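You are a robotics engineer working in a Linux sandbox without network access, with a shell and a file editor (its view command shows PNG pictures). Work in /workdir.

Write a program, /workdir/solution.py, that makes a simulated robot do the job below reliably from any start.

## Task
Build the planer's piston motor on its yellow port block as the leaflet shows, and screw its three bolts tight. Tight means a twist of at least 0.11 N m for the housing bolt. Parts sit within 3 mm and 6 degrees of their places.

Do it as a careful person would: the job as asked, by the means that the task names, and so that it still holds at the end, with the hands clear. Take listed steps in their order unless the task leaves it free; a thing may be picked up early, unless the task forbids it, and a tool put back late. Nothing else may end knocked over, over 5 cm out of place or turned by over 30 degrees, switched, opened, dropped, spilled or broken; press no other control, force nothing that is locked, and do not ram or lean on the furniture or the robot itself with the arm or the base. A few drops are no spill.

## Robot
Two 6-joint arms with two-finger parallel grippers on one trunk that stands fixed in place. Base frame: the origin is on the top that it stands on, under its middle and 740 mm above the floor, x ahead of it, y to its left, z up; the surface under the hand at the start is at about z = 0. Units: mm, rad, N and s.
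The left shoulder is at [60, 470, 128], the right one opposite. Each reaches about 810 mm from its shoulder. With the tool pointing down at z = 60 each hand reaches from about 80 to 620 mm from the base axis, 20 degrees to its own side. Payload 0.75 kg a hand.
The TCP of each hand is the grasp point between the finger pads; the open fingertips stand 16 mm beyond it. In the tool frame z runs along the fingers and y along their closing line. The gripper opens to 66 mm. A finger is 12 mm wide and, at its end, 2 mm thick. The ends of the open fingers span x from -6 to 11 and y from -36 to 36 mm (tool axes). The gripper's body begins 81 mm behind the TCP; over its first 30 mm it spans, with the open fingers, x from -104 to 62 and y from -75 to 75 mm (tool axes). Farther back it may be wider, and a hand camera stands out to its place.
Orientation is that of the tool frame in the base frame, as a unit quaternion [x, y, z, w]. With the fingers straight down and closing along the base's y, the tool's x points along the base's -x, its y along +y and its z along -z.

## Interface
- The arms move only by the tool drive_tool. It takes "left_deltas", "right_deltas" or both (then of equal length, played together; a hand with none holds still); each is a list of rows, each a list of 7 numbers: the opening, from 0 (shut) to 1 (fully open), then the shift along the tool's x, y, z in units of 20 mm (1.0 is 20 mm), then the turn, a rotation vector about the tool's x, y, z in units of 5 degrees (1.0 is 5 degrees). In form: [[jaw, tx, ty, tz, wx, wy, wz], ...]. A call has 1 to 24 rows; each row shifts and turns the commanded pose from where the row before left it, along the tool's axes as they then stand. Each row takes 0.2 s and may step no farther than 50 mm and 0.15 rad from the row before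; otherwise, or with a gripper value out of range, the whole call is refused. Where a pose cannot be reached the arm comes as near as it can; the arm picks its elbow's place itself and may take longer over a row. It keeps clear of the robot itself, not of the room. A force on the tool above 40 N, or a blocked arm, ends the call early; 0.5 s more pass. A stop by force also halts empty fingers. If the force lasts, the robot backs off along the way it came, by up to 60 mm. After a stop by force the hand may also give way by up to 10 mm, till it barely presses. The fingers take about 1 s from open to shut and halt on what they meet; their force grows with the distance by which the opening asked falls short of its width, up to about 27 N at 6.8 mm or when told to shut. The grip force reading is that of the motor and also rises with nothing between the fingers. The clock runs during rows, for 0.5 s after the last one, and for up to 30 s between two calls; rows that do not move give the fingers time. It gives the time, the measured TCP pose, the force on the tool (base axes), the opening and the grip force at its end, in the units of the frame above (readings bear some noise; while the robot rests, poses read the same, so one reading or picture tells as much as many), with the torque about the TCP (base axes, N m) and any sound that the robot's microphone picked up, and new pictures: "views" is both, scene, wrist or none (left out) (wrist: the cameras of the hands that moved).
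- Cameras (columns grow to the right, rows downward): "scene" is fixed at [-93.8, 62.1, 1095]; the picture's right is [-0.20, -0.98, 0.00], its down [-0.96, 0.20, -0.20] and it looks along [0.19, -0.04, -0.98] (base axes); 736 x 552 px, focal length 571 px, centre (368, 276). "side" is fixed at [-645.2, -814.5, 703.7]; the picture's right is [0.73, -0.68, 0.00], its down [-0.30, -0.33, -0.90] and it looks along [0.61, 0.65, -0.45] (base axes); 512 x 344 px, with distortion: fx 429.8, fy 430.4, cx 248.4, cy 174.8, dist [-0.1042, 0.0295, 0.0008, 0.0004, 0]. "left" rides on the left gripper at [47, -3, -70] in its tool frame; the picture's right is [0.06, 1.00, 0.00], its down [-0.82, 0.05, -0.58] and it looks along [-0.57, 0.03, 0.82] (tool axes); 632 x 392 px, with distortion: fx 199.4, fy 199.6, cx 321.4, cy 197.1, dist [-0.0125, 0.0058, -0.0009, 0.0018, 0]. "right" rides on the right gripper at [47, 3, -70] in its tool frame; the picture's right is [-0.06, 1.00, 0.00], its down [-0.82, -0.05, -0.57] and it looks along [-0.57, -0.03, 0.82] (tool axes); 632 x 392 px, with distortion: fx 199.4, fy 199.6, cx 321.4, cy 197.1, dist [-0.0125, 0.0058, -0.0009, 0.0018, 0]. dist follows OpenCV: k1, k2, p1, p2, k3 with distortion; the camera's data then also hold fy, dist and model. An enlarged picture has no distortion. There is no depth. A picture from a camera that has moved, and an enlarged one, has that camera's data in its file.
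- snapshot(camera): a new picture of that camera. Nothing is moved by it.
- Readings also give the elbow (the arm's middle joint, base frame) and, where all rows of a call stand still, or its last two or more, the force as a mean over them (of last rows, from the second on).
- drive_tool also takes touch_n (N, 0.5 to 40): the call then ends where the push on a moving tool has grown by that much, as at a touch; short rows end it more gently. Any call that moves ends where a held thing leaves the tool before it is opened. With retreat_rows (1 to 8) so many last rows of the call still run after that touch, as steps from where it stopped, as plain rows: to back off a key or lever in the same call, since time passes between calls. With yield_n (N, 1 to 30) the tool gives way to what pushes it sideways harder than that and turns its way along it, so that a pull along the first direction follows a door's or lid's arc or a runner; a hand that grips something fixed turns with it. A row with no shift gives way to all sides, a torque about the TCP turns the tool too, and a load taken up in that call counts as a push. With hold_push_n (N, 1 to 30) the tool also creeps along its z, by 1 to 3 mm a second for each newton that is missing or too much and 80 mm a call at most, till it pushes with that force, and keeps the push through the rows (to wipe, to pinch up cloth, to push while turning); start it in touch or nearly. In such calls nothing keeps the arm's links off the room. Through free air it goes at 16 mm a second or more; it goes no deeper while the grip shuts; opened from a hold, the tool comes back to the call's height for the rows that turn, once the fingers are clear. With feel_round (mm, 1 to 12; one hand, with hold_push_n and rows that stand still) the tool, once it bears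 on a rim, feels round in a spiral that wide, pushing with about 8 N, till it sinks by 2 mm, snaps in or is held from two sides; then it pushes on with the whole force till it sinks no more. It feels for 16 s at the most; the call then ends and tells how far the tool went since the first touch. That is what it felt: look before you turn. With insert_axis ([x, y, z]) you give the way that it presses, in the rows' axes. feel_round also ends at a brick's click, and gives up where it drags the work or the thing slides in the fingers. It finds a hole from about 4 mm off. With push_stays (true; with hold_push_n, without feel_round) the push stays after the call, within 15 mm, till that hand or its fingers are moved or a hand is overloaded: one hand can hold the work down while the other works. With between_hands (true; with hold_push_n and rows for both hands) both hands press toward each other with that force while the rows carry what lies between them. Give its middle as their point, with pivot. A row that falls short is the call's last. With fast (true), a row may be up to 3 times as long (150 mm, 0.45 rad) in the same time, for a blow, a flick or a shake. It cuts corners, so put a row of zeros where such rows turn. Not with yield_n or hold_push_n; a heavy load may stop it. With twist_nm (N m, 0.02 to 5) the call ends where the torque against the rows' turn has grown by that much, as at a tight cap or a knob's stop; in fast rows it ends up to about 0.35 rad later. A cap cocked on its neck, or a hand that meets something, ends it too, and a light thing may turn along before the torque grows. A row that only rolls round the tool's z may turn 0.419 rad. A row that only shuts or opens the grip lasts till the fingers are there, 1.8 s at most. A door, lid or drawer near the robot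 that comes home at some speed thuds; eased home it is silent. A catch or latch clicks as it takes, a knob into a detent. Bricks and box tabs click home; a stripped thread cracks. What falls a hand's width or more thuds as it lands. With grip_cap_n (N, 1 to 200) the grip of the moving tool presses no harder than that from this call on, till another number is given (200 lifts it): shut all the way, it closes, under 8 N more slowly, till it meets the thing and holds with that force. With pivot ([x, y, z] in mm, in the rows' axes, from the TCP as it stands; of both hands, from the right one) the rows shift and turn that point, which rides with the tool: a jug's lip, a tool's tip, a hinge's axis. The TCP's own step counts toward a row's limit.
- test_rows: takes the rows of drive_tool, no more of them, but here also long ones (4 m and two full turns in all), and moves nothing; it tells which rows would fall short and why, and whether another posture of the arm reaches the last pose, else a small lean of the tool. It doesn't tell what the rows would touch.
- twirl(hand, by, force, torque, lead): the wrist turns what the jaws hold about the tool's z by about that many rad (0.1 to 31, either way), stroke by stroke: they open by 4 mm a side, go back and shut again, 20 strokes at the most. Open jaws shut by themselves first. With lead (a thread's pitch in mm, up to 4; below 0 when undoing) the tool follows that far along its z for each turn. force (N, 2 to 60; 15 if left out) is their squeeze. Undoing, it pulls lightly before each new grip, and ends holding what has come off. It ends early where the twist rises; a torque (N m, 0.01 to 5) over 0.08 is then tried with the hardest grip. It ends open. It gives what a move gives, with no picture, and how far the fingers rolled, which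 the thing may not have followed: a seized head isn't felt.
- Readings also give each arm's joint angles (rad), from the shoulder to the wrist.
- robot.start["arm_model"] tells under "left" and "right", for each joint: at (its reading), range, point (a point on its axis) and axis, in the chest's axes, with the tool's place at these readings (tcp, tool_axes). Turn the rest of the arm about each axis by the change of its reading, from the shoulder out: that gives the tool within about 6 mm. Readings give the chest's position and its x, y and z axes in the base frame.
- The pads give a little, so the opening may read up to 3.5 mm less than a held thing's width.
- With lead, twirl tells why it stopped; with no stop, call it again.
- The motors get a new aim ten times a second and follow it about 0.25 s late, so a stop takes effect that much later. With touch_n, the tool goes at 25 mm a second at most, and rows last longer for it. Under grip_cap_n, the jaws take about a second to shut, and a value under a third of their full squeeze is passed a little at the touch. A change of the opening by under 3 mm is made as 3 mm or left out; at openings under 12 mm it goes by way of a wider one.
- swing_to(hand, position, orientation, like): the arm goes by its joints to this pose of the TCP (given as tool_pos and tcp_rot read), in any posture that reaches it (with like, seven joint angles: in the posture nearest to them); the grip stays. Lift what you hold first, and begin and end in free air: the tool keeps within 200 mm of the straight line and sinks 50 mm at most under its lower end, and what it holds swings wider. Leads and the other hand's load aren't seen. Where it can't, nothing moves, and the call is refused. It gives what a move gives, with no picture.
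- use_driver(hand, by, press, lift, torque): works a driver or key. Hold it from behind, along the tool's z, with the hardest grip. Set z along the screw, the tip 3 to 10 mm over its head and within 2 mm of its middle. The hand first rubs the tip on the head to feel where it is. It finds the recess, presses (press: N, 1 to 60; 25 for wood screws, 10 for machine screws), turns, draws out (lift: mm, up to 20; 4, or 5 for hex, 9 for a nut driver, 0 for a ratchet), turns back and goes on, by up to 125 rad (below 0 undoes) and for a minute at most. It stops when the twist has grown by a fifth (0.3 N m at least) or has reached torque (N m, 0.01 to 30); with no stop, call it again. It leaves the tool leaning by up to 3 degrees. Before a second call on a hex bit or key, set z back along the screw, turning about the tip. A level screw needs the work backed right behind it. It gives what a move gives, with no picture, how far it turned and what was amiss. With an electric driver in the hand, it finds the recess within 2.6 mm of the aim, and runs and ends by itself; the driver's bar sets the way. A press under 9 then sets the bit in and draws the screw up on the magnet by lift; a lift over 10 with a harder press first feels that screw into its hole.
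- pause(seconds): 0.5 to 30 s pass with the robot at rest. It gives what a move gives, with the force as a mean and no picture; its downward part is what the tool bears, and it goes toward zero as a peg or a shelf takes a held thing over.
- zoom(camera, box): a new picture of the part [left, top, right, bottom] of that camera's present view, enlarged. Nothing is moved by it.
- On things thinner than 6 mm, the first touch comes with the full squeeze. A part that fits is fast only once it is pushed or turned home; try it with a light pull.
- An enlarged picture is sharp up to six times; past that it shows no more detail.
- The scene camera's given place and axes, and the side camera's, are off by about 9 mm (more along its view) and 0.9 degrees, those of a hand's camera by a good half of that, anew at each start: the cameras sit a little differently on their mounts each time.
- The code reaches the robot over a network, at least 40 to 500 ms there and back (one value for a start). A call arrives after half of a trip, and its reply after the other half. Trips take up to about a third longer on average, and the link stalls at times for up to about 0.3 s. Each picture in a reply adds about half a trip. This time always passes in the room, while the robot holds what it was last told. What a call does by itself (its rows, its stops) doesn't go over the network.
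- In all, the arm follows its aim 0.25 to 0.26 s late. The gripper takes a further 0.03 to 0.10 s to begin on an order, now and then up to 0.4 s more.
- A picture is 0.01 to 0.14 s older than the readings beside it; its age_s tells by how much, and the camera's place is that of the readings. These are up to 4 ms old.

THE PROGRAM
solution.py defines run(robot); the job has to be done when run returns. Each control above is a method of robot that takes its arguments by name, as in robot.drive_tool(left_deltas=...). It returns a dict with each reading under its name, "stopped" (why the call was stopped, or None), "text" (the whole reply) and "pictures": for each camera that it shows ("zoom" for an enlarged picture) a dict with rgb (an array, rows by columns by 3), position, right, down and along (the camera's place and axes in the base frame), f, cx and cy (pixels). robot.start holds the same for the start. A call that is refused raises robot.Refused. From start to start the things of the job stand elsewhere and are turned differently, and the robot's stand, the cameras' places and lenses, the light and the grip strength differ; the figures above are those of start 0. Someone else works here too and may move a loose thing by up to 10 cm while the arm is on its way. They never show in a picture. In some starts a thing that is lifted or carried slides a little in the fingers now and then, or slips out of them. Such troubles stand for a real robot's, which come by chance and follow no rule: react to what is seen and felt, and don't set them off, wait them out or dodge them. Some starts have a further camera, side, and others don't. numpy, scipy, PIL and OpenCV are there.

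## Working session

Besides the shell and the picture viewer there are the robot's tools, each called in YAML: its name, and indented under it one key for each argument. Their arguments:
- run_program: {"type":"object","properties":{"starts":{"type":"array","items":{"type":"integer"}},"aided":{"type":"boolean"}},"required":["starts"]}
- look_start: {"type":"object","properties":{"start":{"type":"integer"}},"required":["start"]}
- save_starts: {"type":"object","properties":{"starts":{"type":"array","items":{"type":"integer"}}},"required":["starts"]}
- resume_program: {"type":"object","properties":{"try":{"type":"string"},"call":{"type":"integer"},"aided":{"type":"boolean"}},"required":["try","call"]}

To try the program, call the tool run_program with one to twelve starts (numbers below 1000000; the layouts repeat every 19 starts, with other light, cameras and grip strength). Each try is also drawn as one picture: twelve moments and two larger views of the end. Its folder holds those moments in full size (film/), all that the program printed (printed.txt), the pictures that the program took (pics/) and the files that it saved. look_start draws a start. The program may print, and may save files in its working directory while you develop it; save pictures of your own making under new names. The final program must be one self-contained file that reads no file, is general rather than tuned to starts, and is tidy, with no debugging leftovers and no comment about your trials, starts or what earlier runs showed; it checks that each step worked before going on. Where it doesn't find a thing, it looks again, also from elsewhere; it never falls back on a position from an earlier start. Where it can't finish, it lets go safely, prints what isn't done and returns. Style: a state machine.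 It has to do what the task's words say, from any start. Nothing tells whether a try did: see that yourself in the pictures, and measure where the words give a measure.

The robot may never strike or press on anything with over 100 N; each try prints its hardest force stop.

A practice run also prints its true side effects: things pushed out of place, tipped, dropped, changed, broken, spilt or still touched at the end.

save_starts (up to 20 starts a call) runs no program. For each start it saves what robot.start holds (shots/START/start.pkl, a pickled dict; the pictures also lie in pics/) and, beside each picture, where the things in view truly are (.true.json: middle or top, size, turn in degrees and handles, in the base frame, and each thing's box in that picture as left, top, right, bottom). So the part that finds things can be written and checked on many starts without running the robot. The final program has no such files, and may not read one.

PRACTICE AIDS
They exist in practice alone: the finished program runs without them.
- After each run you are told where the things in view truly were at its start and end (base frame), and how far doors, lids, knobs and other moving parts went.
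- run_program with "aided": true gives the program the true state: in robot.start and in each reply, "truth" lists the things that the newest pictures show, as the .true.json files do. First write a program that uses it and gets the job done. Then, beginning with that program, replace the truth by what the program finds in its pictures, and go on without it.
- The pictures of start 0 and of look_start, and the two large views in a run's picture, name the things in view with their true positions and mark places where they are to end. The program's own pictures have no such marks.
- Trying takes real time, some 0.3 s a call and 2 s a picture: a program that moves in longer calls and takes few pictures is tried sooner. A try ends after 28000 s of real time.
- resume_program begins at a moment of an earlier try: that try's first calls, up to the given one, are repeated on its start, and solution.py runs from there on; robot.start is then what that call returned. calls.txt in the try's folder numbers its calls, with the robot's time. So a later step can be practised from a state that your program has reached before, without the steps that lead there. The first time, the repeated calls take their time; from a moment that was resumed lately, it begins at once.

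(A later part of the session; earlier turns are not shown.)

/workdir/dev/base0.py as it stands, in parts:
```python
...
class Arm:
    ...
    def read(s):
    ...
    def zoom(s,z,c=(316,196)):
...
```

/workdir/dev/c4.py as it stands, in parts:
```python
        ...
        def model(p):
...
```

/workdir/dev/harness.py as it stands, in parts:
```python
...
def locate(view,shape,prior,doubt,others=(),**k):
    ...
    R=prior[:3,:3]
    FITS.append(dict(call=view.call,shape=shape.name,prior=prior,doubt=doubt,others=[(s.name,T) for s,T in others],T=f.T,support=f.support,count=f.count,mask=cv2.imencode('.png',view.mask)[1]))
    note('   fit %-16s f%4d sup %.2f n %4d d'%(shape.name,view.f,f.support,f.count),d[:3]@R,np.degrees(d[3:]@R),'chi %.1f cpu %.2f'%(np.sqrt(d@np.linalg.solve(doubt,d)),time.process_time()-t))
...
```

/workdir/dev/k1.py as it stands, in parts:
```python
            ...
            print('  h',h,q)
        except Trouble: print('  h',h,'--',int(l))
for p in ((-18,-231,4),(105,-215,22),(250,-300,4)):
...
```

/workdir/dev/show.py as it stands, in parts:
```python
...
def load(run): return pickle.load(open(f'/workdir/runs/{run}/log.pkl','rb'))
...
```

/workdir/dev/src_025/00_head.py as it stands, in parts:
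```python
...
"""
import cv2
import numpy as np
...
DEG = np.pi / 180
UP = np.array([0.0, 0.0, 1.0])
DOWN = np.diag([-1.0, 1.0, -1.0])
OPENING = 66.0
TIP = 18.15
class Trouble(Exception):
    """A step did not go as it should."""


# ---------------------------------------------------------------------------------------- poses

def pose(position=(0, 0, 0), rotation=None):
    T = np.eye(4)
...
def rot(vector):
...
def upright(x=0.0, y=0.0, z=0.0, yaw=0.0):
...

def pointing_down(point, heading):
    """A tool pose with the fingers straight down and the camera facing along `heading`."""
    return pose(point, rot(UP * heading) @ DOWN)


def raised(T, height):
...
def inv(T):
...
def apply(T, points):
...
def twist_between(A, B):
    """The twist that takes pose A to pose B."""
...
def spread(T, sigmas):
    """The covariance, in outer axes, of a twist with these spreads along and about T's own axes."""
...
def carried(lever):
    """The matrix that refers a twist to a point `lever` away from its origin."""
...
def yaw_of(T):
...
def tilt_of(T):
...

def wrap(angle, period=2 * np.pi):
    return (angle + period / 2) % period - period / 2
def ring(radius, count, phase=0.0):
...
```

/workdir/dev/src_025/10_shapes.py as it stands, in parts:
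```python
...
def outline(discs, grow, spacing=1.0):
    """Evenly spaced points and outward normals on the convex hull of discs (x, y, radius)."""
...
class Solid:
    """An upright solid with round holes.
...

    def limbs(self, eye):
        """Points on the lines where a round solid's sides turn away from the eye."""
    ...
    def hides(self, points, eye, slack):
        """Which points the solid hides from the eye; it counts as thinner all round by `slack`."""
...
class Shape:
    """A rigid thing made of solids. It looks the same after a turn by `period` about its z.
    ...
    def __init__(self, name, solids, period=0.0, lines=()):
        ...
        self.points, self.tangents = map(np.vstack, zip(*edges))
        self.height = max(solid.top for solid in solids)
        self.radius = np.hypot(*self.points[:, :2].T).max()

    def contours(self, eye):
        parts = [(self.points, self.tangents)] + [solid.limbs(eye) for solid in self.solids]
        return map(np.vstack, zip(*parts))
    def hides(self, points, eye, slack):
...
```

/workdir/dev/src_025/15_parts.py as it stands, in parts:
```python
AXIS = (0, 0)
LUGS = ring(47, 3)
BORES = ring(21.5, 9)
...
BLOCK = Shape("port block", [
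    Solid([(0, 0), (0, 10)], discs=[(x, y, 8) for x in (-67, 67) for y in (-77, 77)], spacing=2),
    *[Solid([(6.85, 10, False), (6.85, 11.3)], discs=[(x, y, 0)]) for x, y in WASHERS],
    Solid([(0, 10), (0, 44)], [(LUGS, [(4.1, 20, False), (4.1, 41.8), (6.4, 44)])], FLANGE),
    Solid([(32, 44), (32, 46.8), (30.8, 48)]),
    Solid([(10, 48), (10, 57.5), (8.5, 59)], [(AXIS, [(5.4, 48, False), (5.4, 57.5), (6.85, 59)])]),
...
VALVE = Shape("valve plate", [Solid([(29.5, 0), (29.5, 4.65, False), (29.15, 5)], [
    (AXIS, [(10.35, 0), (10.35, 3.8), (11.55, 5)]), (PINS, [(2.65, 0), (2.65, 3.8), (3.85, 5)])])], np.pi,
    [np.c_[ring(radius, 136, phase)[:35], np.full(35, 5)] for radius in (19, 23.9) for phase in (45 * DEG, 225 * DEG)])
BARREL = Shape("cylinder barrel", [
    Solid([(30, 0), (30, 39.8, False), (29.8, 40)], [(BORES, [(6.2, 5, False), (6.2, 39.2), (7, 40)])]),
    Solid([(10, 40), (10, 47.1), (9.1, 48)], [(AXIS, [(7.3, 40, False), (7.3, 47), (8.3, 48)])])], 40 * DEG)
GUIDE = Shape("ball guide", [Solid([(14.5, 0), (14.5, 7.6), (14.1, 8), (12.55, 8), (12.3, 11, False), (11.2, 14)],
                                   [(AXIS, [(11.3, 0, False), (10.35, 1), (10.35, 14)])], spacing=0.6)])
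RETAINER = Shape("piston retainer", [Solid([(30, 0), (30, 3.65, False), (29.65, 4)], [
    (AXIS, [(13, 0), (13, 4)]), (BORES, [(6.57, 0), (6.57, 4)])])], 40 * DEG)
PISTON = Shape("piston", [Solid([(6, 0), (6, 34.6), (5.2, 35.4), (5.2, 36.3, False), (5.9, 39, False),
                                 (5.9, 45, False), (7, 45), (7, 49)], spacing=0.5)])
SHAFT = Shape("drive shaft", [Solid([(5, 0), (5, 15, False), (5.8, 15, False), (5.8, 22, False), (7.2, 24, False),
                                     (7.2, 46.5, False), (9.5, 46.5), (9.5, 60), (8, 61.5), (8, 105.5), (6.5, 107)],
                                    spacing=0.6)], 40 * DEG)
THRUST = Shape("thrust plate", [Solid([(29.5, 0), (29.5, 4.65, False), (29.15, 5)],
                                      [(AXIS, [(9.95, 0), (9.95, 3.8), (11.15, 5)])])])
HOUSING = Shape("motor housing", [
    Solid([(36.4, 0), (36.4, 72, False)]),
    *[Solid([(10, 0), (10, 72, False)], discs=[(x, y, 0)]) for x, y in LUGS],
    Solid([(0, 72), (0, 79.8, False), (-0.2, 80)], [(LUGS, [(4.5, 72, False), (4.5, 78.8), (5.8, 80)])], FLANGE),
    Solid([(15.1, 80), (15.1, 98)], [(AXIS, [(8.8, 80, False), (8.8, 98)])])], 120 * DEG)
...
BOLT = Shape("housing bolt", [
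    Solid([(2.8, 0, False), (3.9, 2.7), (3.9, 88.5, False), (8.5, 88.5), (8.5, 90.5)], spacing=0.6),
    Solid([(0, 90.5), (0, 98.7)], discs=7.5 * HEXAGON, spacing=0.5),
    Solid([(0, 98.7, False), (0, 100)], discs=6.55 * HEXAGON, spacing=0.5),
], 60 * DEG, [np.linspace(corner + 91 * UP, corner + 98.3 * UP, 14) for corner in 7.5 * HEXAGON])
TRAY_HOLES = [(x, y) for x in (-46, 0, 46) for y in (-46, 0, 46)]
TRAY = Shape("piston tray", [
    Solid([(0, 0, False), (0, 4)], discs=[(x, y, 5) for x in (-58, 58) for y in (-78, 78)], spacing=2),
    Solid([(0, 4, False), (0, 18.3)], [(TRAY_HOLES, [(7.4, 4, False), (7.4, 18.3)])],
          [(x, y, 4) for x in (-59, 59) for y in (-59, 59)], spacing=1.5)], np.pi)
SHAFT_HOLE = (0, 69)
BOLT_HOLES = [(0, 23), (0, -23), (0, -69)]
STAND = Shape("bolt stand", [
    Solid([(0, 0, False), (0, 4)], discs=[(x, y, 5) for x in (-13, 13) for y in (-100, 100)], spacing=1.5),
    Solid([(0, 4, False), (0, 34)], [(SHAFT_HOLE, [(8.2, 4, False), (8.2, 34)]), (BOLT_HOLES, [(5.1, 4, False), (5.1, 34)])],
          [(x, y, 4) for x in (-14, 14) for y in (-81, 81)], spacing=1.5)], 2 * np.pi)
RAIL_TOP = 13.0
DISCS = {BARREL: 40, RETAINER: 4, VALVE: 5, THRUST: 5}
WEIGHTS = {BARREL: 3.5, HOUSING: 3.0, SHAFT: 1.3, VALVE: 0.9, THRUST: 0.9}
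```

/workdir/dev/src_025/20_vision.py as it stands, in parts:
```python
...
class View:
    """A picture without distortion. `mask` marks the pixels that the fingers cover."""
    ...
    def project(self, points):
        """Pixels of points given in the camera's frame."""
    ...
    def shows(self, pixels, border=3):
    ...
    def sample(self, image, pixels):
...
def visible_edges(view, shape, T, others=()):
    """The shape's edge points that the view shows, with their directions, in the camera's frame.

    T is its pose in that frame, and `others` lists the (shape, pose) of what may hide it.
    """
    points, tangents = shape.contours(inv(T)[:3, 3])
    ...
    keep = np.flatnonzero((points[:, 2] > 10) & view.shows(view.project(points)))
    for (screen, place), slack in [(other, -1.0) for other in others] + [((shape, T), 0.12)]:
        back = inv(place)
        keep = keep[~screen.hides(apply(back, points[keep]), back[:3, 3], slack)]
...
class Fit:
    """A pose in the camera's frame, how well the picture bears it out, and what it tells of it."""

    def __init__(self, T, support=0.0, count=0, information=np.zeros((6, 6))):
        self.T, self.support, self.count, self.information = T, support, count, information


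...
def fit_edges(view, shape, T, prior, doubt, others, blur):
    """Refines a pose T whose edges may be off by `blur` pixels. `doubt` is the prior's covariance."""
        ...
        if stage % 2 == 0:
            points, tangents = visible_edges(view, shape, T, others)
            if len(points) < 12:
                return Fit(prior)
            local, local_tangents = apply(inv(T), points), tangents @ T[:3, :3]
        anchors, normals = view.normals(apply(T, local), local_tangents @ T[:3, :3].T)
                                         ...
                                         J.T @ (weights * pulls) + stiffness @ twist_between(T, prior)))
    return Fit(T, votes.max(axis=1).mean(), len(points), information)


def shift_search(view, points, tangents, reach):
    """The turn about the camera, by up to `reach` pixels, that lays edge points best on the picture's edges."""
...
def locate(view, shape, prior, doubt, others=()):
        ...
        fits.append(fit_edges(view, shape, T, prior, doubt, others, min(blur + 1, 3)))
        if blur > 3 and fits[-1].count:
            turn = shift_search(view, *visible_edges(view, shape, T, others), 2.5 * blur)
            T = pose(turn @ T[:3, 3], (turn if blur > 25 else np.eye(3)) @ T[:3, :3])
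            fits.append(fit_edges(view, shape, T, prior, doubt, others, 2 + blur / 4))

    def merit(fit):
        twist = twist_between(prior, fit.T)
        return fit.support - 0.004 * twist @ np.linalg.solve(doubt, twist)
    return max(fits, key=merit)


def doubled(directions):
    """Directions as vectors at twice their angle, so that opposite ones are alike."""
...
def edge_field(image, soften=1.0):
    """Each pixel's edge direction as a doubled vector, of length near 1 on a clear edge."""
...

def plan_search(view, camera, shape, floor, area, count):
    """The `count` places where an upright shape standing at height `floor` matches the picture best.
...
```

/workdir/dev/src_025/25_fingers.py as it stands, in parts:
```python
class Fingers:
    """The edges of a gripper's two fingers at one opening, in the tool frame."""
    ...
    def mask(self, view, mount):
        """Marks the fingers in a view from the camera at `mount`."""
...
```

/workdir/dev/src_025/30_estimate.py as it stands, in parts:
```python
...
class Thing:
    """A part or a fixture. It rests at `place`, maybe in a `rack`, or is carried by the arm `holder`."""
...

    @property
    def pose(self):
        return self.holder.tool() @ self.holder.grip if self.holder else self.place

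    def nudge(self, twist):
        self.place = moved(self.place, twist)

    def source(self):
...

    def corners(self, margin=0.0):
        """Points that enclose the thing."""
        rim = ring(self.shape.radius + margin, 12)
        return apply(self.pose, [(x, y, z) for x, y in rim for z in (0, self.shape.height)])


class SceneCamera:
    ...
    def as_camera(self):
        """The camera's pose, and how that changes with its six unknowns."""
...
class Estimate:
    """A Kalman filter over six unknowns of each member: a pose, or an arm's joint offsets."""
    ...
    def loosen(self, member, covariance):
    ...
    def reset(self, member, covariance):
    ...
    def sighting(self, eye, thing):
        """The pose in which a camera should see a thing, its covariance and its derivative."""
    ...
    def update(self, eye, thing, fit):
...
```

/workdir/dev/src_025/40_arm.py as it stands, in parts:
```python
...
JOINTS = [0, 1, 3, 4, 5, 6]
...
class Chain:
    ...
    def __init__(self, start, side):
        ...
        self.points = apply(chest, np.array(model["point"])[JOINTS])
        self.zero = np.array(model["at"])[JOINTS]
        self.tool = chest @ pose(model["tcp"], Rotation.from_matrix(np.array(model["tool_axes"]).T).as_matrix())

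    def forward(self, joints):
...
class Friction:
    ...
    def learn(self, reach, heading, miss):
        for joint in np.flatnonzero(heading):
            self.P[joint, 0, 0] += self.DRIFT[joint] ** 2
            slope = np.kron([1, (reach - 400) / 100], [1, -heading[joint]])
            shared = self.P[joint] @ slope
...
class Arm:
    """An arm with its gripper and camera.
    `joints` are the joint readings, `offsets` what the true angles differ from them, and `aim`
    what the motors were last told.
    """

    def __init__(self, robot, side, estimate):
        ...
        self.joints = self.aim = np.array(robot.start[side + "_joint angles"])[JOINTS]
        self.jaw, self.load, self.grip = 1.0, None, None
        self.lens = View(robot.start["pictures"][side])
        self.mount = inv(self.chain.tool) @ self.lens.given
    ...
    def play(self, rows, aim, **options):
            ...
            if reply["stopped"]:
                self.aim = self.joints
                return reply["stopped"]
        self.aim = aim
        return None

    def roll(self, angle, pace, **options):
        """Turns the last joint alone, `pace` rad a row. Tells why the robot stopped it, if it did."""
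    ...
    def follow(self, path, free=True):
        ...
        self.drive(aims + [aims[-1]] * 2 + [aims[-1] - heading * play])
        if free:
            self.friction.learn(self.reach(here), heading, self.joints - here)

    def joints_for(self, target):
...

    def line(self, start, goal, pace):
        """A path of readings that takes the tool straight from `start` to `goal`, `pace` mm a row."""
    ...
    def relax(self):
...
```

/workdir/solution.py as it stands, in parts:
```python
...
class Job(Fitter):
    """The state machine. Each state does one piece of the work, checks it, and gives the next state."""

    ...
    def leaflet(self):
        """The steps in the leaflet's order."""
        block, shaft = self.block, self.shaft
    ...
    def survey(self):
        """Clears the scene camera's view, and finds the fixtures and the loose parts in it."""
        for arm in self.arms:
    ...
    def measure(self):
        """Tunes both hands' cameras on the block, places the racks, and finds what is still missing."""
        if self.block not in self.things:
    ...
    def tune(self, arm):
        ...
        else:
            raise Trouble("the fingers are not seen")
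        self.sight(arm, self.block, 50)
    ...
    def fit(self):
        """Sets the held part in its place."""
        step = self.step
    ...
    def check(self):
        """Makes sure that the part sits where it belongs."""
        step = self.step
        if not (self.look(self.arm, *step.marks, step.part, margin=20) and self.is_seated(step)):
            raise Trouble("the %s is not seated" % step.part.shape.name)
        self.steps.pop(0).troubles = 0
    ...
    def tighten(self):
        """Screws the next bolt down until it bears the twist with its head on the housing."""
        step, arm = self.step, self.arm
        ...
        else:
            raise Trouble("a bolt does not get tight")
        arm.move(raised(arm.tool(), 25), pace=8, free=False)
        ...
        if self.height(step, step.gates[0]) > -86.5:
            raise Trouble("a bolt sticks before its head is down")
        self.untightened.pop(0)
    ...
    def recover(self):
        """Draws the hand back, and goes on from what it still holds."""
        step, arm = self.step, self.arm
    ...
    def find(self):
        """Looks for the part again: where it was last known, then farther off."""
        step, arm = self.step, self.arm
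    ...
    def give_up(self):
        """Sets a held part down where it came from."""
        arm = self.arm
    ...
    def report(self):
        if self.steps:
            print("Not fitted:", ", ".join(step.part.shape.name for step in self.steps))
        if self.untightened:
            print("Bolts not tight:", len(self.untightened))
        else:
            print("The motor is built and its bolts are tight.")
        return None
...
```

```bash
cd /workdir && cp -r src dev/src_026 && python3 - <<'E'
import re
def sub(path, a, b, n=1):
    s=open(path).read(); assert s.count(a)>=1, (path,a); open(path,'w').write(s.replace(a,b) if n==0 else s.replace(a,b,n))
sub('src/00_head.py','''    """A step did not go as it should."""
''','''    """A step did not go as it should."""


class Lost(Trouble):
    """A thing is nowhere to be seen."""
''')
sub('src/00_head.py','''def pointing_down(point, heading):
    """A tool pose with the fingers straight down and the camera facing along `heading`."""
    return pose(point, rot(UP * heading) @ DOWN)
''','''def pointing_down(point, heading, lean=0.0):
    """A tool pose whose camera faces along `heading`. The fingers point down, and by `lean` ahead."""
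    return pose(point, rot(UP * heading) @ DOWN @ rot([0, -lean, 0]))
''')
sub('src/00_head.py','''def wrap(''','''def distance_across(a, b):
    """The distance between two points as seen from above."""
    return np.hypot(a[0] - b[0], a[1] - b[1])


def wrap(''')
sub('src/10_shapes.py','''    def limbs(self, eye):''','''    def skin(self):
        """A few points all over the outside."""
        return np.array([(x, y, z) for grow, z in self.profile for x, y in outline(self.discs, grow, 12)[0]])

    def limbs(self, eye):''')
sub('src/10_shapes.py','''        self.height = max(solid.top for solid in solids)
''','''        self.skin = np.vstack([solid.skin() for solid in solids])
        self.height = max(solid.top for solid in solids)
        self.middle = UP * self.height / 2
''')
sub('src/10_shapes.py','''    def contours(self, eye):
        parts''','''    def box(self, T, margin):
        """Points that enclose the shape at the pose T."""
        return apply(T, [(x, y, z) for x, y in ring(self.radius + margin, 12) for z in (0, self.height)])

    def contours(self, eye):
        parts''')
sub('src/15_parts.py','''                    spacing=0.6)], 40 * DEG)''','''                    spacing=0.6)])''')
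sub('src/15_parts.py','''SHAFT = Shape(''','''ROTOR = Shape("retainer with its pistons", RETAINER.solids + [
    Solid([(7, 4), (7, 8)], discs=[(x, y, 0)], spacing=0.8) for x, y in BORES], 40 * DEG)
SHAFT = Shape(''')
sub('src/15_parts.py','''WEIGHTS =''','''RODS = (PISTON, SHAFT, BOLT)
WEIGHTS =''')

# vision
sub('src/20_vision.py','''    T is its pose in that frame, and `others` lists the (shape, pose) of what may hide it.
''','''    T is its pose in that frame. `others` lists what may hide it, as (shape, pose less T's position).
''')
sub('src/20_vision.py','''    for (screen, place), slack in [(other, -1.0) for other in others] + [((shape, T), 0.12)]:
        back''','''    screens = [(screen, pose(T[:3, 3]) @ place, -1.0) for screen, place in others]
    for screen, place, slack in screens + [(shape, T, 0.12)]:
        back''')
sub('src/20_vision.py','''    """A pose in the camera's frame, how well the picture bears it out, and what it tells of it."""

    def __init__(self, T, support=0.0, count=0, information=np.zeros((6, 6))):
        self.T, self.support, self.count, self.information = T, support, count, information
''','''    """A pose in the camera's frame, and what the picture tells of it.

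    `support` (0 to 1) is how well the picture bears it out; `merit` is that less a toll for
    straying from where it was expected.
    """

    def __init__(self, T, support=0.0, merit=0.0, information=np.zeros((6, 6))):
        self.T, self.support, self.merit, self.information = T, support, merit, information
''')
sub('src/20_vision.py','''    return Fit(T, votes.max(axis=1).mean(), len(points), information)
''','''    support, stray = votes.max(axis=1).mean(), twist_between(prior, T)
    return Fit(T, support, support - 0.004 * stray @ stiffness @ stray, information)
''')
sub('src/20_vision.py','''        if blur > 3 and fits[-1].count:
            turn = shift_search(view, *visible_edges(view, shape, T, others), 2.5 * blur)
''','''        points, tangents = visible_edges(view, shape, T, others)
        if blur > 3 and len(points) >= 12:
            turn = shift_search(view, points, tangents, 2.5 * blur)
''')
sub('src/20_vision.py','''

    def merit(fit):
        twist = twist_between(prior, fit.T)
        return fit.support - 0.004 * twist @ np.linalg.solve(doubt, twist)
    return max(fits, key=merit)
''','''
    return max(fits, key=lambda fit: fit.merit)
''')
s=open('src/20_vision.py').read()
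s=s[:s.index('def plan_search')]+'''def attitudes(shape, floors, tilts, step):
    """Poses of a shape that rests on a floor with its middle over the origin, `step` mm apart at its ends."""
    poses = []
    for tilt in tilts:
        lever = max(shape.height * np.sin(tilt), shape.radius) / 2 if tilt else shape.radius
        for yaw in np.arange(0, (2 * np.pi if tilt else shape.period) + 1e-6, step / lever):
            T = pose(rotation=rot(UP * yaw) @ rot([0, tilt, 0])) @ pose(-shape.middle)
            poses += [raised(T, floor - apply(T, shape.skin)[:, 2].min()) for floor in floors]
    return poses


def flattened(shape, T, eye):
    """A shape's visible edges, cast from the eye onto the nearest of a few levels.

    Gives the points there, and their doubled directions, which are short where an edge is seen end-on.
    """
    local = apply(inv(T), eye)
    points, tangents = shape.contours(local)
    shown = ~shape.hides(points, local, 0.12)
    points, tangents = apply(T, points[shown]), tangents[shown] @ T[:3, :3].T
    rays = (eye - points) / (eye - points)[:, 2:]
    points = points + rays * (np.round(points[:, 2:] / 6) * 6 - points[:, 2:])
    tangents = tangents - rays * tangents[:, 2:]
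    lengths = np.linalg.norm(tangents, axis=1, keepdims=True) + 1e-9
    return np.round(points, 3), doubled(tangents / lengths) * np.minimum(lengths, 1)


def plan_search(view, camera, shape, floors, tilts, area, count):
    """The `count` places in an area (x0, y0, x1, y1) where a shape matches the picture best, as (score, pose)."""
    cell = np.clip(max(shape.radius, shape.height / 2) / 28, 1.0, 2.5)
    eye = camera[:3, 3] - np.array([area[0] + area[2], area[1] + area[3], 0]) / 2
    margin = int((max(shape.radius, shape.height / 2 * any(tilts)) + 12) / cell)
    xs, ys = (area[i] + cell * np.arange(-margin, int((area[i + 2] - area[i]) / cell) + margin + 1) for i in (0, 1))
    grid = np.stack(np.meshgrid(xs, ys), axis=-1)
    image = cv2.GaussianBlur(view.image, (0, 0), max(0.3, 0.4 * cell * view.f / np.linalg.norm(eye)))

    @functools.lru_cache(None)
    def field(z):
        pixels = view.project(apply(inv(camera), np.dstack([grid, np.full(grid.shape[:2], z)])))
        return edge_field(view.sample(image, pixels)) * view.shows(pixels.reshape(-1, 2)).reshape(*grid.shape[:2], 1)

    poses = attitudes(shape, floors, tilts, 2 * cell)
    height, width = len(ys) - 2 * margin, len(xs) - 2 * margin
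    best, owner = np.full((height, width), -1.0), 0
    for index, T in enumerate(poses):
        points, directions = flattened(shape, T, eye)
        cells, score = np.clip(np.round(points[:, :2] / cell).astype(int) + margin, 0, 2 * margin), 0
        for z in np.unique(points[:, 2]):
            u, v = cells[points[:, 2] == z].T
            template = np.zeros((np.ptp(v) + 1, np.ptp(u) + 1, 2), np.float32)
            np.add.at(template, (v - v.min(), u - u.min()), -directions[points[:, 2] == z])
            window = field(z)[v.min():v.max() + height, u.min():u.max() + width]
            score = score + cv2.matchTemplate(window, template, cv2.TM_CCORR)
        score = score / np.sqrt(np.linalg.norm(directions, axis=1).sum())
        best, owner = np.maximum(best, score), np.where(score > best, index, owner)
    places = []
    for _ in range(count):
        v, u = np.unravel_index(best.argmax(), best.shape)
        places.append((best[v, u], pose((xs[u + margin], ys[v + margin], 0)) @ poses[owner[v, u]]))
        cv2.circle(best, (int(u), int(v)), int(15 / cell), -1.0, -1)
    return places
'''
open('src/20_vision.py','w').write(s)
sub('src/00_head.py','import cv2','import functools\n\nimport cv2')
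sub('src/30_estimate.py','''    def corners(self, margin=0.0):
        """Points that enclose the thing."""
        rim = ring(self.shape.radius + margin, 12)
        return apply(self.pose, [(x, y, z) for x, y in rim for z in (0, self.shape.height)])
''','''    @property
    def middle(self):
        return apply(self.pose, self.shape.middle)

    def corners(self, margin=0.0):
        return self.shape.box(self.pose, margin)
''')

# arm
sub('src/40_arm.py','''        self.zero = np.array(model["at"])[JOINTS]
''','''        self.zero = np.array(model["at"])[JOINTS]
        self.low, self.high = np.array(model["range"])[JOINTS].T
''')
sub('src/40_arm.py','''            self.P[joint, 0, 0] += self.DRIFT[joint] ** 2
''','''            self.P[joint, 0, 0] += self.DRIFT[joint] ** 2 + (0.15 * miss[joint]) ** 2
            self.P[joint, 1, 1] += (0.05 * miss[joint]) ** 2
''')
sub('src/40_arm.py','''    what the motors were last told.
''','''    what the motors were last told. The arm is `adrift` while that aim is not known exactly.
''')
sub('src/40_arm.py','''        self.jaw, self.load, self.grip = 1.0, None, None
''','''        self.adrift, self.jaw = True, 1.0
        self.load, self.grip, self.held_width = None, None, 0.0
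''')
sub('src/40_arm.py','''                self.aim = self.joints
                return''','''                self.aim, self.adrift = self.joints, True
                return''')
sub('src/40_arm.py','''        if free:
            self.friction.learn(self.reach(here), heading, self.joints - here)
''','''        if free and not self.adrift:
            self.friction.learn(self.reach(here), heading, self.joints - here)
            self.adrift = np.linalg.norm(self.tool()[:3, 3] - self.tool(here)[:3, 3]) > 12
''')
sub('src/40_arm.py','''    def line(self''','''    def strain(self, target):
        """How awkward the posture at a tool pose is. It is very great where the arm cannot take it."""
        try:
            joints = self.joints_for(target)
        except (Trouble, np.linalg.LinAlgError):
            return 1e6
        margins = np.r_[joints - self.chain.low, self.chain.high - joints, joints[2] - 0.2, joints[4] - 0.35]
        return 2 * (joints[3] ** 2 + joints[5] ** 2) + 1000 * (np.minimum(margins - 0.3, 0) ** 2).sum()

    def line(self''')
sub('src/40_arm.py','''        self.aim = aim

    def set_jaw''','''        self.aim, self.adrift = aim, False

    def holds(self):
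        """Whether the fingers still have their load between them."""
        return self.load is not None and abs(self.width - self.held_width) < 3

    def set_jaw''')
E
cat > src/50_sight.py <<'E'


# ---------------------------------------------------------------------------------------- sight

SEEN = 0.25


class Sight:
    """Takes pictures and keeps the estimate of where the things and the hands are."""

    def __init__(self, robot):
        self.robot, self.estimate, self.things = robot, Estimate(), []
        self.scene = SceneCamera(robot, self.estimate)
        self.arms = [Arm(robot, side, self.estimate) for side in ("left", "right")]

    def picture(self, eye, points=None, most=3.5):
        """A new view, enlarged as far as still shows all the points."""
        size = np.array(eye.lens.mask.shape[::-1], float)
        half, middle = size / 2, size / 2
        if points is not None:
            pixels = np.clip(eye.lens.project(apply(inv(eye.as_camera()[0]), points)), 0, size)
            half = half * max((np.ptp(pixels, axis=0) / size).max(), 1 / most)
            middle = np.clip((pixels.min(axis=0) + pixels.max(axis=0)) / 2, half, size - half)
        box = np.round(np.r_[middle - half, middle + half]).astype(int).tolist()
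        view = View(self.robot.zoom(camera=eye.name, box=box)["pictures"]["zoom"])
        if eye is not self.scene:
            Fingers(eye.width).mask(view, eye.mount)
        return view

    def calibrate(self, arm):
        """Finds where the hand's camera sits, from the edges of the fingers. Tells whether it did."""
        view, fingers, nominal = self.picture(arm), Fingers(arm.width), inv(arm.mount)
        view.mask[:] = 0
        lever = carried(nominal[:3, 3])
        doubt = lever @ np.diag(np.square([4, 4, 5, 0.007, 0.007, 0.007])) @ lever.T
        fits = []
        for depth in np.arange(-12, 13, 3):
            T = pose((0, 0, depth)) @ nominal
            T[:3, 3] = shift_search(view, *visible_edges(view, fingers, T), 30) @ T[:3, 3]
            fits.append(fit_edges(view, fingers, T, nominal, doubt, (), 3))
        fit = max(fits, key=lambda fit: fit.support)
        if fit.support > 0.55:
            arm.mount = inv(fit.T)
        return fit.support > 0.55

    def expect(self, thing, T, shift, rise=0.3, lean=0.002, turn=0.03):
        """Notes that a thing rests near T, within about so many mm and rad."""
        thing.place, thing.holder = T, None
        lever = carried(T[:3, :3] @ -thing.shape.middle * np.sin(tilt_of(T)))
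        doubt = np.diag(np.square([shift, shift, rise, 0, 0, 0])) + spread(T, [0, 0, 0, lean, lean, turn])
        self.estimate.reset(thing, lever @ doubt @ lever.T)
        if thing not in self.things:
            self.things.append(thing)

    def forget(self, *things):
        self.things = [thing for thing in self.things if thing not in things]

    def screens(self, eye, thing):
        """What may hide part of a thing from a camera, as `visible_edges` takes it."""
        back = inv(eye.as_camera()[0])

        def cone(thing):
            middle, size = apply(back, thing.middle), np.hypot(thing.shape.radius, thing.shape.height / 2)
            return middle / np.linalg.norm(middle), np.arcsin(min(1, size / np.linalg.norm(middle)))

        def overlaps(a, b):
            return np.arccos(np.clip(a[0] @ b[0], -1, 1)) < a[1] + b[1]
        frame = pose(rotation=back[:3, :3]) @ pose(-thing.pose[:3, 3])
        return [(other.shape, frame @ other.pose) for other in self.things
                if other is not thing and overlaps(cone(other), cone(thing))]

    def match(self, eye, view, thing):
        T, doubt, _ = self.estimate.sighting(eye, thing)
        return locate(view, thing.shape, T, doubt, self.screens(eye, thing))

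    def observe(self, eye, view, thing):
        """Fits a thing in a view and takes the fit into the estimate. Tells whether it was seen."""
        fit = self.match(eye, view, thing)
        if fit.merit > SEEN:
            self.estimate.update(eye, thing, fit)
        return fit.merit > SEEN

    def look(self, arm, things, focus=(), margin=10.0):
        """One picture from a hand: checks its load and places the things. Gives those that it shows."""
        focus = list(focus) + ([arm.load] if arm.load else [])
        view = self.picture(arm, np.vstack([thing.corners(margin) for thing in focus]))
        if arm.load:
            self.check_grip(arm, view)
        return [thing for thing in things if self.observe(arm, view, thing)]

    def spot(self, arm, thing, margin, marks=()):
        """Places a thing that has to be in view, with the help of the marks round it."""
        if thing not in self.look(arm, [*marks, thing], [thing], margin):
            raise Trouble("the %s is not where it should be" % thing.shape.name)

    def check_grip(self, arm, view):
        """Measures how the load sits in the fingers, where it may have slid."""
        T = inv(arm.mount) @ arm.grip
        axes = np.kron(np.eye(2), arm.mount[:3, :3].T) @ carried(arm.grip[:3, 3] - [0, 0, TIP - 4])
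        screens = self.screens(arm, arm.load)
        fit, slid = (locate(view, arm.load.shape, T, axes @ np.diag(np.square(sigmas)) @ axes.T, screens)
                     for sigmas in ([1, 0.5, 1.5, 0.008, 0.02, 0.03], [3, 0.5, 4, 0.008, 0.08, 0.06]))
        if slid.support > fit.support + 0.06:
            fit = slid
        if fit.support < 0.15 or not arm.holds():
            raise Trouble("the %s is not seen in the fingers" % arm.load.shape.name)
        arm.grip = arm.mount @ fit.T

    def tile(self, eye, area, margin):
        """A view of an area (x0, y0, x1, y1), together with that area."""
        x0, y0, x1, y1 = np.add(area, [-margin, -margin, margin, margin])
        return self.picture(eye, [(x, y, z) for x in (x0, x1) for y in (y0, y1) for z in (0, 50)], 6), area

    def candidates(self, eye, tiles, shape, floors, tilts=(0,), count=4):
        """Searches views, each in its own area, for a shape. Gives (fit, first guess) pairs, best first."""
        camera, found = eye.as_camera()[0], []
        places = [(score, T, view) for view, area in tiles
                  for score, T in plan_search(view, camera, shape, floors, tilts, area, 2 * count)
                  if not self.occupied(T, shape)]
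        for _, T, view in sorted(places, key=lambda place: -place[0])[:count]:
            seen, lever = inv(camera) @ T, carried(camera[:3, :3].T @ T[:3, :3] @ -shape.middle)
            ray, lean = seen[:3, 3] / np.linalg.norm(seen[:3, 3]), 0.12 if any(tilts) else 0.015
            doubt = spread(seen, [2, 2, 2, lean, lean, 1 if tilt_of(T) > 0.1 else 0.03])
            doubt[:3, :3] += 10 ** 2 * np.outer(ray, ray)
            fit = locate(view, shape, seen, lever @ doubt @ lever.T)
            if fit.support > 0.3 and self.is_kind(view, shape, fit.T):
                found.append((fit, T))
        return sorted(found, key=lambda entry: -entry[0].support)

    def occupied(self, T, shape):
        """Whether a known thing is where this one would be."""
        middle, depth = apply(T, [shape.middle]), min(shape.radius, shape.height / 2)
        return any(gaps[0] < 0.3 * min(shape.radius, 30) and middle[0, 2] - depth + 3.5 < top
                   for gaps, top in self.obstacles(middle))

    def obstacles(self, points, but=None):
        """For each solid in the room, how far the points lie beside it, and the height of its top."""
        return [(solid.gaps(apply(inv(thing.pose), points)), thing.pose[2, 3] + solid.top)
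                for thing in self.things if thing is not but for solid in thing.shape.solids]

    def is_kind(self, view, shape, T):
        """Whether the view shows that shape at T, and not another part with the same round outline."""
        if shape not in DISCS:
            return True
        supports = {}
        for rival, face in DISCS.items():
            place = T @ upright(z=DISCS[shape] - face)
            supports[rival] = locate(view, rival, place, spread(place, [0.7, 0.7, 3, 0.01, 0.01, 2])).support
        return shape is next(rival for rival in DISCS if supports[rival] > 0.85 * max(supports.values()))
E
cat > src/60_hands.py <<'E'


# ------------------------------------------------------------------------------------- handling

# For each part: the height of the fingertips above its foot, its width there, and the tool's lean.
GRIPS = {VALVE: (-1.0, 59, 0), BARREL: (24.0, 60, 0), GUIDE: (1.0, 28.5, 0), RETAINER: (-2.0, 60, 0),
         PISTON: (41.0, 13.5, 0), SHAFT: (90.0, 16, 0), THRUST: (-1.5, 59, 0),
         HOUSING: (83.0, 31, 9 * DEG), BOLT: (93.2, 13, 12 * DEG)}
# For a rod that has fallen over: where along it the fingers take it from the side, and its width there.
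SIDE_GRIPS = {PISTON: (45.0, 13.5), SHAFT: (88.0, 16), BOLT: (64.0, 7.8)}
PAD = 1.5
TIPS = UP * TIP
CRUISE = 125.0
BENCH = (-20, -400, 450, 400)


def hand_points(width):
    """Points on the outside of a gripper and its camera, in the tool frame."""
    fingers = [(x, sign * (width / 2 + out), TIP - back) for back in range(0, 61, 6) for sign in (-1, 1)
               for x in np.linspace(-3 - 0.35 * back, 8 + 0.2 * back, 4) for out in (0.1 * back, 2 + 0.55 * back)]
    body = [(x, y, z) for x in np.linspace(-104, 62, 9) for y in np.linspace(-75, 75, 9) for z in (-81, -111)]
    camera = [(x, y, -55) for x in (35, 55, 78) for y in (-25, -8, 8, 25)]
    return np.array(fingers + body + camera)


def split(area, size):
    """An area (x0, y0, x1, y1), cut into pieces no larger than `size`."""
    xs, ys = (np.linspace(area[i], area[i + 2], int((area[i + 2] - area[i]) / size) + 2) for i in (0, 1))
    return [(x0, y0, x1, y1) for x0, x1 in zip(xs, xs[1:]) for y0, y1 in zip(ys, ys[1:])]


class Hold:
    """A way to take a part: where on its axis, how far the tips reach past that, and the tool's attitude."""

    def __init__(self, thing, station, past, width, heading, lean, awkwardness=0.0):
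        self.thing, self.station, self.past, self.width = thing, station, past, width
        self.heading, self.lean, self.awkwardness = heading, lean, awkwardness

    def tool(self, above=0.0):
        point = apply(self.thing.pose, UP * self.station)
        point[2] = max(point[2], 1.0) + above
        return pointing_down(point, self.heading, self.lean) @ pose((-PAD, 0, self.past - TIP))


def holds(thing, headings):
    """The ways to take a thing: at one of the headings if it stands, else in line with its tilt."""
    (station, width, lean), tilt = GRIPS[thing.shape], tilt_of(thing.pose)
    if tilt < 12 * DEG:
        return [Hold(thing, station, 0, width, heading, lean) for heading in headings]
    ways, uphill = [], np.arctan2(thing.pose[1, 2], thing.pose[0, 2])
    for heading, sign in ((uphill, 1), (uphill + np.pi, -1)):
        for lean in np.arange(-33, 34, 11) * DEG:
            slant = lean + sign * tilt
            awkwardness = 25 * abs(slant) + 20 * (slant < -0.2)
            if abs(slant) < 22 * DEG:
                ways.append(Hold(thing, station, 0, width, heading, lean, awkwardness))
            elif thing.shape in SIDE_GRIPS and 48 * DEG < abs(slant) < 96 * DEG:
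                side, side_width = SIDE_GRIPS[thing.shape]
                ways.append(Hold(thing, side, 4.5 - 3 * abs(lean), side_width, heading, lean, awkwardness))
    return ways


class Hands(Sight):
    """Moves the hands among the things, looks for parts and takes hold of them."""

    def __init__(self, robot):
        super().__init__(robot)
        self.arm, self.block = self.arms[0], Thing(BLOCK)

    def frontier(self, height, thing=None):
        """How far ahead the air is free at a height. The leaflet leans back behind the work."""
        feet = [other.middle[0] + min(other.shape.radius, 60) for other in (self.block, thing) if other in self.things]
        return max(feet, default=BENCH[2] - 150) + 25 + 0.55 * height

    def crowding(self, tool, width, thing):
        """How much a hand at a thing lacks of room from all else. The fingertips may come close above things."""
        local = hand_points(width)
        points = apply(tool, local)
        heights = points[:, 2] + np.clip(8 - (TIP - local[:, 2]) / 4, 0, 8)
        rooms = [heights, self.frontier(points[:, 2], thing) - points[:, 0], np.hypot(*points[:, :2].T) - 30]
        rooms += [np.maximum(gaps, heights - top) for gaps, top in self.obstacles(points, thing)]
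        return sum(max(0, 10 - room.min()) ** 2 for room in rooms) / 2

    def headroom(self, arm, tool):
        """The least height at which a tool pose, with the arm's load, is well above everything."""
        points = hand_points(arm.width)
        if arm.load:
            skin = arm.load.shape.skin
            points = np.r_[points, apply(arm.grip, np.r_[skin, skin[::3] * [0.3, 0.3, 1]])]
        points = apply(tool, points)
        lifts = [top + 15 - points[gaps < 22, 2].min() for gaps, top in self.obstacles(points, arm.load)
                 if gaps.min() < 22]
        return tool[2, 3] + max(0, CRUISE - points[:, 2].min(), *lifts)

    def travel(self, arm, target):
        """Carries the tool over everything on its way, and down to the target."""
        if arm.adrift:
            arm.settle(raised(arm.tool(), 8))
        poses = [arm.tool(joints) for joints in [arm.joints] + arm.line(arm.joints, arm.joints_for(target), 25)]
        needs = np.array([self.headroom(arm, T) for T in poses])
        heights = np.minimum(np.maximum.accumulate(needs), np.maximum.accumulate(needs[::-1])[::-1])
        arm.move(*[raised(T, height - T[2, 3]) for T, height in zip(poses, heights)], target)

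    def hover(self, arm, point, height, turn=0.0, back=0.0):
        """Faces a point from a height and from `back` short of it, as nearly as the hand comfortably can."""
        heading, shoulder = arm.bearing(point) + turn, arm.chain.points[0, :2]
        place = point[:2] - ring(back, 1, heading)[0]
        place[0] = min(place[0], self.frontier(height) - 75)
        place *= max(1, 150 / np.linalg.norm(place))
        place = shoulder + ring(np.clip(distance_across(place, shoulder), 160, 495), 1, arm.bearing(place))[0]
        self.travel(arm, pointing_down((*place, height), heading))

    def park(self, arm):
        self.hover(arm, arm.chain.points[0] + [290, 0, 0], 240)

    def call_arm(self, point):
        """Makes the arm on that point's side the working one, with the other out of its way."""
        arm = min(self.arms, key=lambda arm: distance_across(arm.chain.points[0], point))
        if arm is not self.arm:
            self.park(self.arm)
            self.arm = arm
        return arm

    def confirm(self, thing, guesses):
        """Tries guesses at a thing's pose, all at one place, from two sides. Gives (merit, pose) pairs."""
        shape, merits = thing.shape, np.zeros(len(guesses))
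        middle, guesses = apply(guesses[0], shape.middle), list(guesses)
        arm = self.call_arm(middle)
        arm.jaw = 1.0
        for turn in (1.1, -1.1):
            self.forget(thing)
            self.hover(arm, middle, max(middle[2] + 90 + shape.radius, CRUISE + 20), turn, 30)
            view = self.picture(arm, np.vstack([shape.box(T, 25) for T in guesses]))
            for index, T in enumerate(guesses):
                self.expect(thing, T, 3, 4, 0.08, 0.5)
                fit = self.match(arm, view, thing)
                guesses[index] = arm.as_camera()[0] @ fit.T
                merits[index] += fit.merit / 2
        self.forget(thing)
        return list(zip(merits, guesses))

    def comb(self, thing, area, floors, turn):
        """Searches an area for a thing, standing or fallen, and tries the likeliest places from close by."""
        shape, middle = thing.shape, np.reshape(area, (2, 2)).mean(axis=0)
        tilts = DEG * np.array([0, 25, 50, 72, 90, 108] if shape in RODS else [0, 20] if shape in GRIPS else [0])
        arm = self.call_arm(middle)
        arm.jaw = 1.0
        self.hover(arm, middle, 235, turn, 35)
        tiles = [self.tile(arm, area, shape.radius)]
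        guesses = [arm.as_camera()[0] @ fit.T for fit, _ in self.candidates(arm, tiles, shape, floors, tilts, 8)]
        guesses += [T @ pose(2 * shape.middle, DOWN) for T in guesses if tilt_of(T) > 55 * DEG]
        trials = []
        for _ in range(3):
            gaps = [distance_across(apply(T, shape.middle), apply(guesses[0], shape.middle)) for T in guesses]
            if guesses and max((merit for merit, _ in trials), default=0) < 0.5:
                trials += self.confirm(thing, [T for T, gap in zip(guesses, gaps) if gap < 30])
                trials = [trial for trial in trials if not self.occupied(trial[1], shape)]
                guesses = [T for T, gap in zip(guesses, gaps) if gap >= 30]
        return trials

    def seek(self, thing, floors, guess=None):
        """Looks for a thing with the hands' cameras: at a guess, round that, then twice all over the bench."""
        areas, trials = split(BENCH, 165), []
        self.forget(thing)
        if guess is not None:
            near = apply(guess, thing.shape.middle)[:2]
            areas.sort(key=lambda area: distance_across(np.reshape(area, (2, 2)).mean(axis=0), near))
            areas.insert(0, (*(near - 100), *(near + 100)))
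            trials = self.confirm(thing, [guess])
        searches = [(area, turn) for turn in (0, 1.3) for area in areas]
        for least in [0.5] + [0.36] * len(searches):
            merit, T = max(trials, key=lambda trial: trial[0], default=(0, None))
            if merit > least:
                return self.expect(thing, T, 2, 2, 0.03, 0.1)
            if searches:
                area, turn = searches.pop(0)
                trials += self.comb(thing, area, floors, turn)
        raise Lost("the %s is nowhere to be seen" % thing.shape.name)

    def pinch(self, arm, target, width, turn_slack=0.02):
        """Shuts the fingers at a pose. Where they meet something too wide, or nothing, tries higher or lower."""
        opening = arm.jaw * OPENING
        for _ in range(3):
            arm.steer(target, TIPS, [0.8, 0.8, 1.1, 0.012, 0.012, turn_slack])
            arm.set_jaw(0)
            excess = arm.width - width + 1
            if abs(excess) < 2.4:
                return
            arm.set_jaw(opening)
            target = raised(target, 1.5 * np.sign(excess))
        raise Trouble("the fingers missed")

    def grasp(self, arm, thing, headings):
        """Takes hold of a thing in the way that leaves the hand most room, and lifts it clear."""
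        opening = min(OPENING, GRIPS[thing.shape][1] + 12)
        hold = min(holds(thing, headings), default=None, key=lambda hold: hold.awkwardness
                   + self.crowding(hold.tool(), opening, thing) + arm.strain(hold.tool()))
        if hold is None:
            raise Trouble("the %s cannot be taken as it lies" % thing.shape.name)
        tips = apply(hold.tool(), TIPS)[2]
        depth = apply(thing.pose, thing.shape.skin)[:, 2].max() - tips
        arm.jaw = opening / OPENING
        self.travel(arm, hold.tool(max(depth + 45, CRUISE - tips)))
        self.spot(arm, thing, 35, [thing.rack] if thing.rack else [])
        arm.move(hold.tool(depth + 9), pace=15)
        self.spot(arm, thing, 12)
        arm.steer(hold.tool(depth + 4), TIPS, [1, 1, 2.5, 0.015, 0.015, 0.02])
        arm.move(hold.tool(1), pace=8)
        self.spot(arm, thing, 10)
        self.pinch(arm, hold.tool(), hold.width)
        grip = inv(arm.tool()) @ thing.pose
        squaring = rot(np.cross(grip[:3, 2], grip[:3, 2] * [1, 0, 1]))
        arm.grip = pose(grip[:3, 3] * [1, 0, 1], squaring @ grip[:3, :3])
        arm.load, arm.held_width, thing.holder = thing, arm.width, arm
        self.look(arm, [])
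        arm.move(raised(arm.tool(), 40), pace=8, free=False)

    def let_go(self, arm, T):
        """Opens the fingers, expects the load to come to rest at T, and draws the hand off."""
        thing = arm.load
        arm.relax()
        arm.set_jaw(GRIPS[thing.shape][1] + 9)
        arm.load = None
        self.expect(thing, T, 0.8, 2.5, 0.015, 0.4 if thing.shape is BOLT else 0.04)
        depth = apply(T, thing.shape.skin)[:, 2].max() - apply(arm.tool(), TIPS)[2]
        arm.move(raised(arm.tool(), max(depth, 5) + 30), pace=8, free=False)
E
cat > src/70_fitting.py <<'E'


# -------------------------------------------------------------------------------------- fitting

SHIFTS = np.c_[np.r_[np.zeros((3, 2)), ring(0.9, 5), ring(1.6, 6)], np.zeros(14)]
TURNS = np.c_[np.zeros((14, 2)), DEG * np.array([0, 4, -4, 8, -8, 12, -12, 16, -16, 20, 2, -2, 6, -6])]
TIGHT = 0.16
PITCH = 1.25


class Level:
    """A point on a thing that the foot of a part has to pass, or to end at.

    `tries` lists the shifts and turns with which to try again where the part is held up there.
    """

    def __init__(self, thing, z, at=AXIS, tries=SHIFTS):
        self.thing, self.point, self.tries = thing, np.array([*at, z], float), tries

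    def position(self):
        return apply(self.thing.pose, self.point)


class Step:
    """A part, the narrow places on its way, its seat, and the things to steer by.

    The part ends turned like the thing that bears its seat. It is led until its foot is `end` above
    the seat, but the fingertips stay `tips` above it.
    """

    def __init__(self, part, gates, seat, marks, tips=-50.0, end=-3.0):
        self.part, self.gates, self.seat, self.marks = part, gates, seat, marks
        self.tips, self.end = tips, end
        self.origin, self.troubles = None, 0

    def place(self):
        return upright(*self.seat.position(), yaw_of(self.seat.thing.pose))


class Fitter(Hands):
    """Leads held parts through narrow places to their seats, and drives the bolts."""

    def watch(self, step):
        """Looks at the held part and at the things to steer by, which may have been nudged."""
        for mark in step.marks[1:]:
            turn = 0.04 if mark.shape is ROTOR else 0.005
            self.estimate.loosen(mark, np.diag(np.square([0.1, 0.1, 0.03, 0.001, 0.001, turn])))
        if not self.look(self.arm, step.marks, step.marks[1:]):
            raise Trouble("the place for the %s is not seen" % step.part.shape.name)

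    def over(self, step, level, height, shift=(0, 0, 0)):
        """The tool's pose that holds the part upright, with its foot `height` above a level."""
        foot = level.position() + [*shift[:2], height]
        return upright(*foot, yaw_of(step.place()) + shift[2]) @ inv(self.arm.grip)

    def height(self, step, level):
        return step.part.pose[2, 3] - level.position()[2]

    def lowest(self, step, level):
        """How low the foot may be led, as a height above a level: a little past the seat, if the fingers allow."""
        fingers = hand_points(self.arm.width)
        tips = apply(inv(self.arm.grip), fingers[fingers[:, 2] > 0])[:, 2].min()
        return step.seat.position()[2] - level.position()[2] + max(step.end, step.tips + 0.5 - tips)

    def face(self, step):
        """Chooses, among the turns at which the part looks the same, the one that suits the hand at the seat."""
        arm, grip = self.arm, self.arm.grip
        seat = raised(step.place(), self.lowest(step, step.seat))
        start = raised(step.place(), step.gates[0].position()[2] - step.seat.position()[2] + 30)

        def cost(turn):
            hand = inv(grip @ upright(yaw=turn))
            return self.crowding(seat @ hand, arm.width + 9, step.part) + sum(arm.strain(T @ hand) for T in (seat, start))
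        arm.grip = grip @ upright(yaw=min(np.arange(0, 6.28, step.part.shape.period or 10 * DEG), key=cost))

    def sink(self, step, level, height, shift):
        """Lowers the part in short stages, so that it never presses hard where it is held up."""
        start = self.height(step, level)
        for stage in np.linspace(start, height, int(abs(start - height) / 14) + 2)[1:]:
            self.arm.move(self.over(step, level, stage, shift), pace=5, free=False)
            if self.height(step, level) > stage + 6:
                raise Trouble("the %s is held up" % step.part.shape.name)

    def enter(self, step, gate, turn):
        """Lowers the part through a gate; where it is held up, lifts it and aims anew. Gives the turn that did it."""
        arm = self.arm
        slack = [0.6, 0.6, 1.5, 0.012, 0.012, 0.012 if step.part.shape.period else 0.03]
        for shift in gate.tries + turn:
            arm.steer(self.over(step, gate, 2.5, shift), arm.grip[:3, 3], slack)
            self.watch(step)
            arm.steer(self.over(step, gate, 2.5, shift), arm.grip[:3, 3], slack)
            arm.move(self.over(step, gate, max(-6.5, self.lowest(step, gate)), shift), pace=3, free=False)
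            if self.height(step, gate) < -2.8 or self.height(step, step.seat) < 2:
                return shift * UP
            arm.move(raised(arm.tool(), 4), free=False)
        raise Trouble("the %s does not go in" % step.part.shape.name)

    def insert(self, step):
        """Carries the part through its gates and down to its seat, or to where it is let slide onto it."""
        turn = np.zeros(3)
        self.face(step)
        self.travel(self.arm, self.over(step, step.gates[0], 20))
        self.watch(step)
        self.arm.move(self.over(step, step.gates[0], 4), pace=8)
        for gate in step.gates:
            if self.height(step, gate) > 6:
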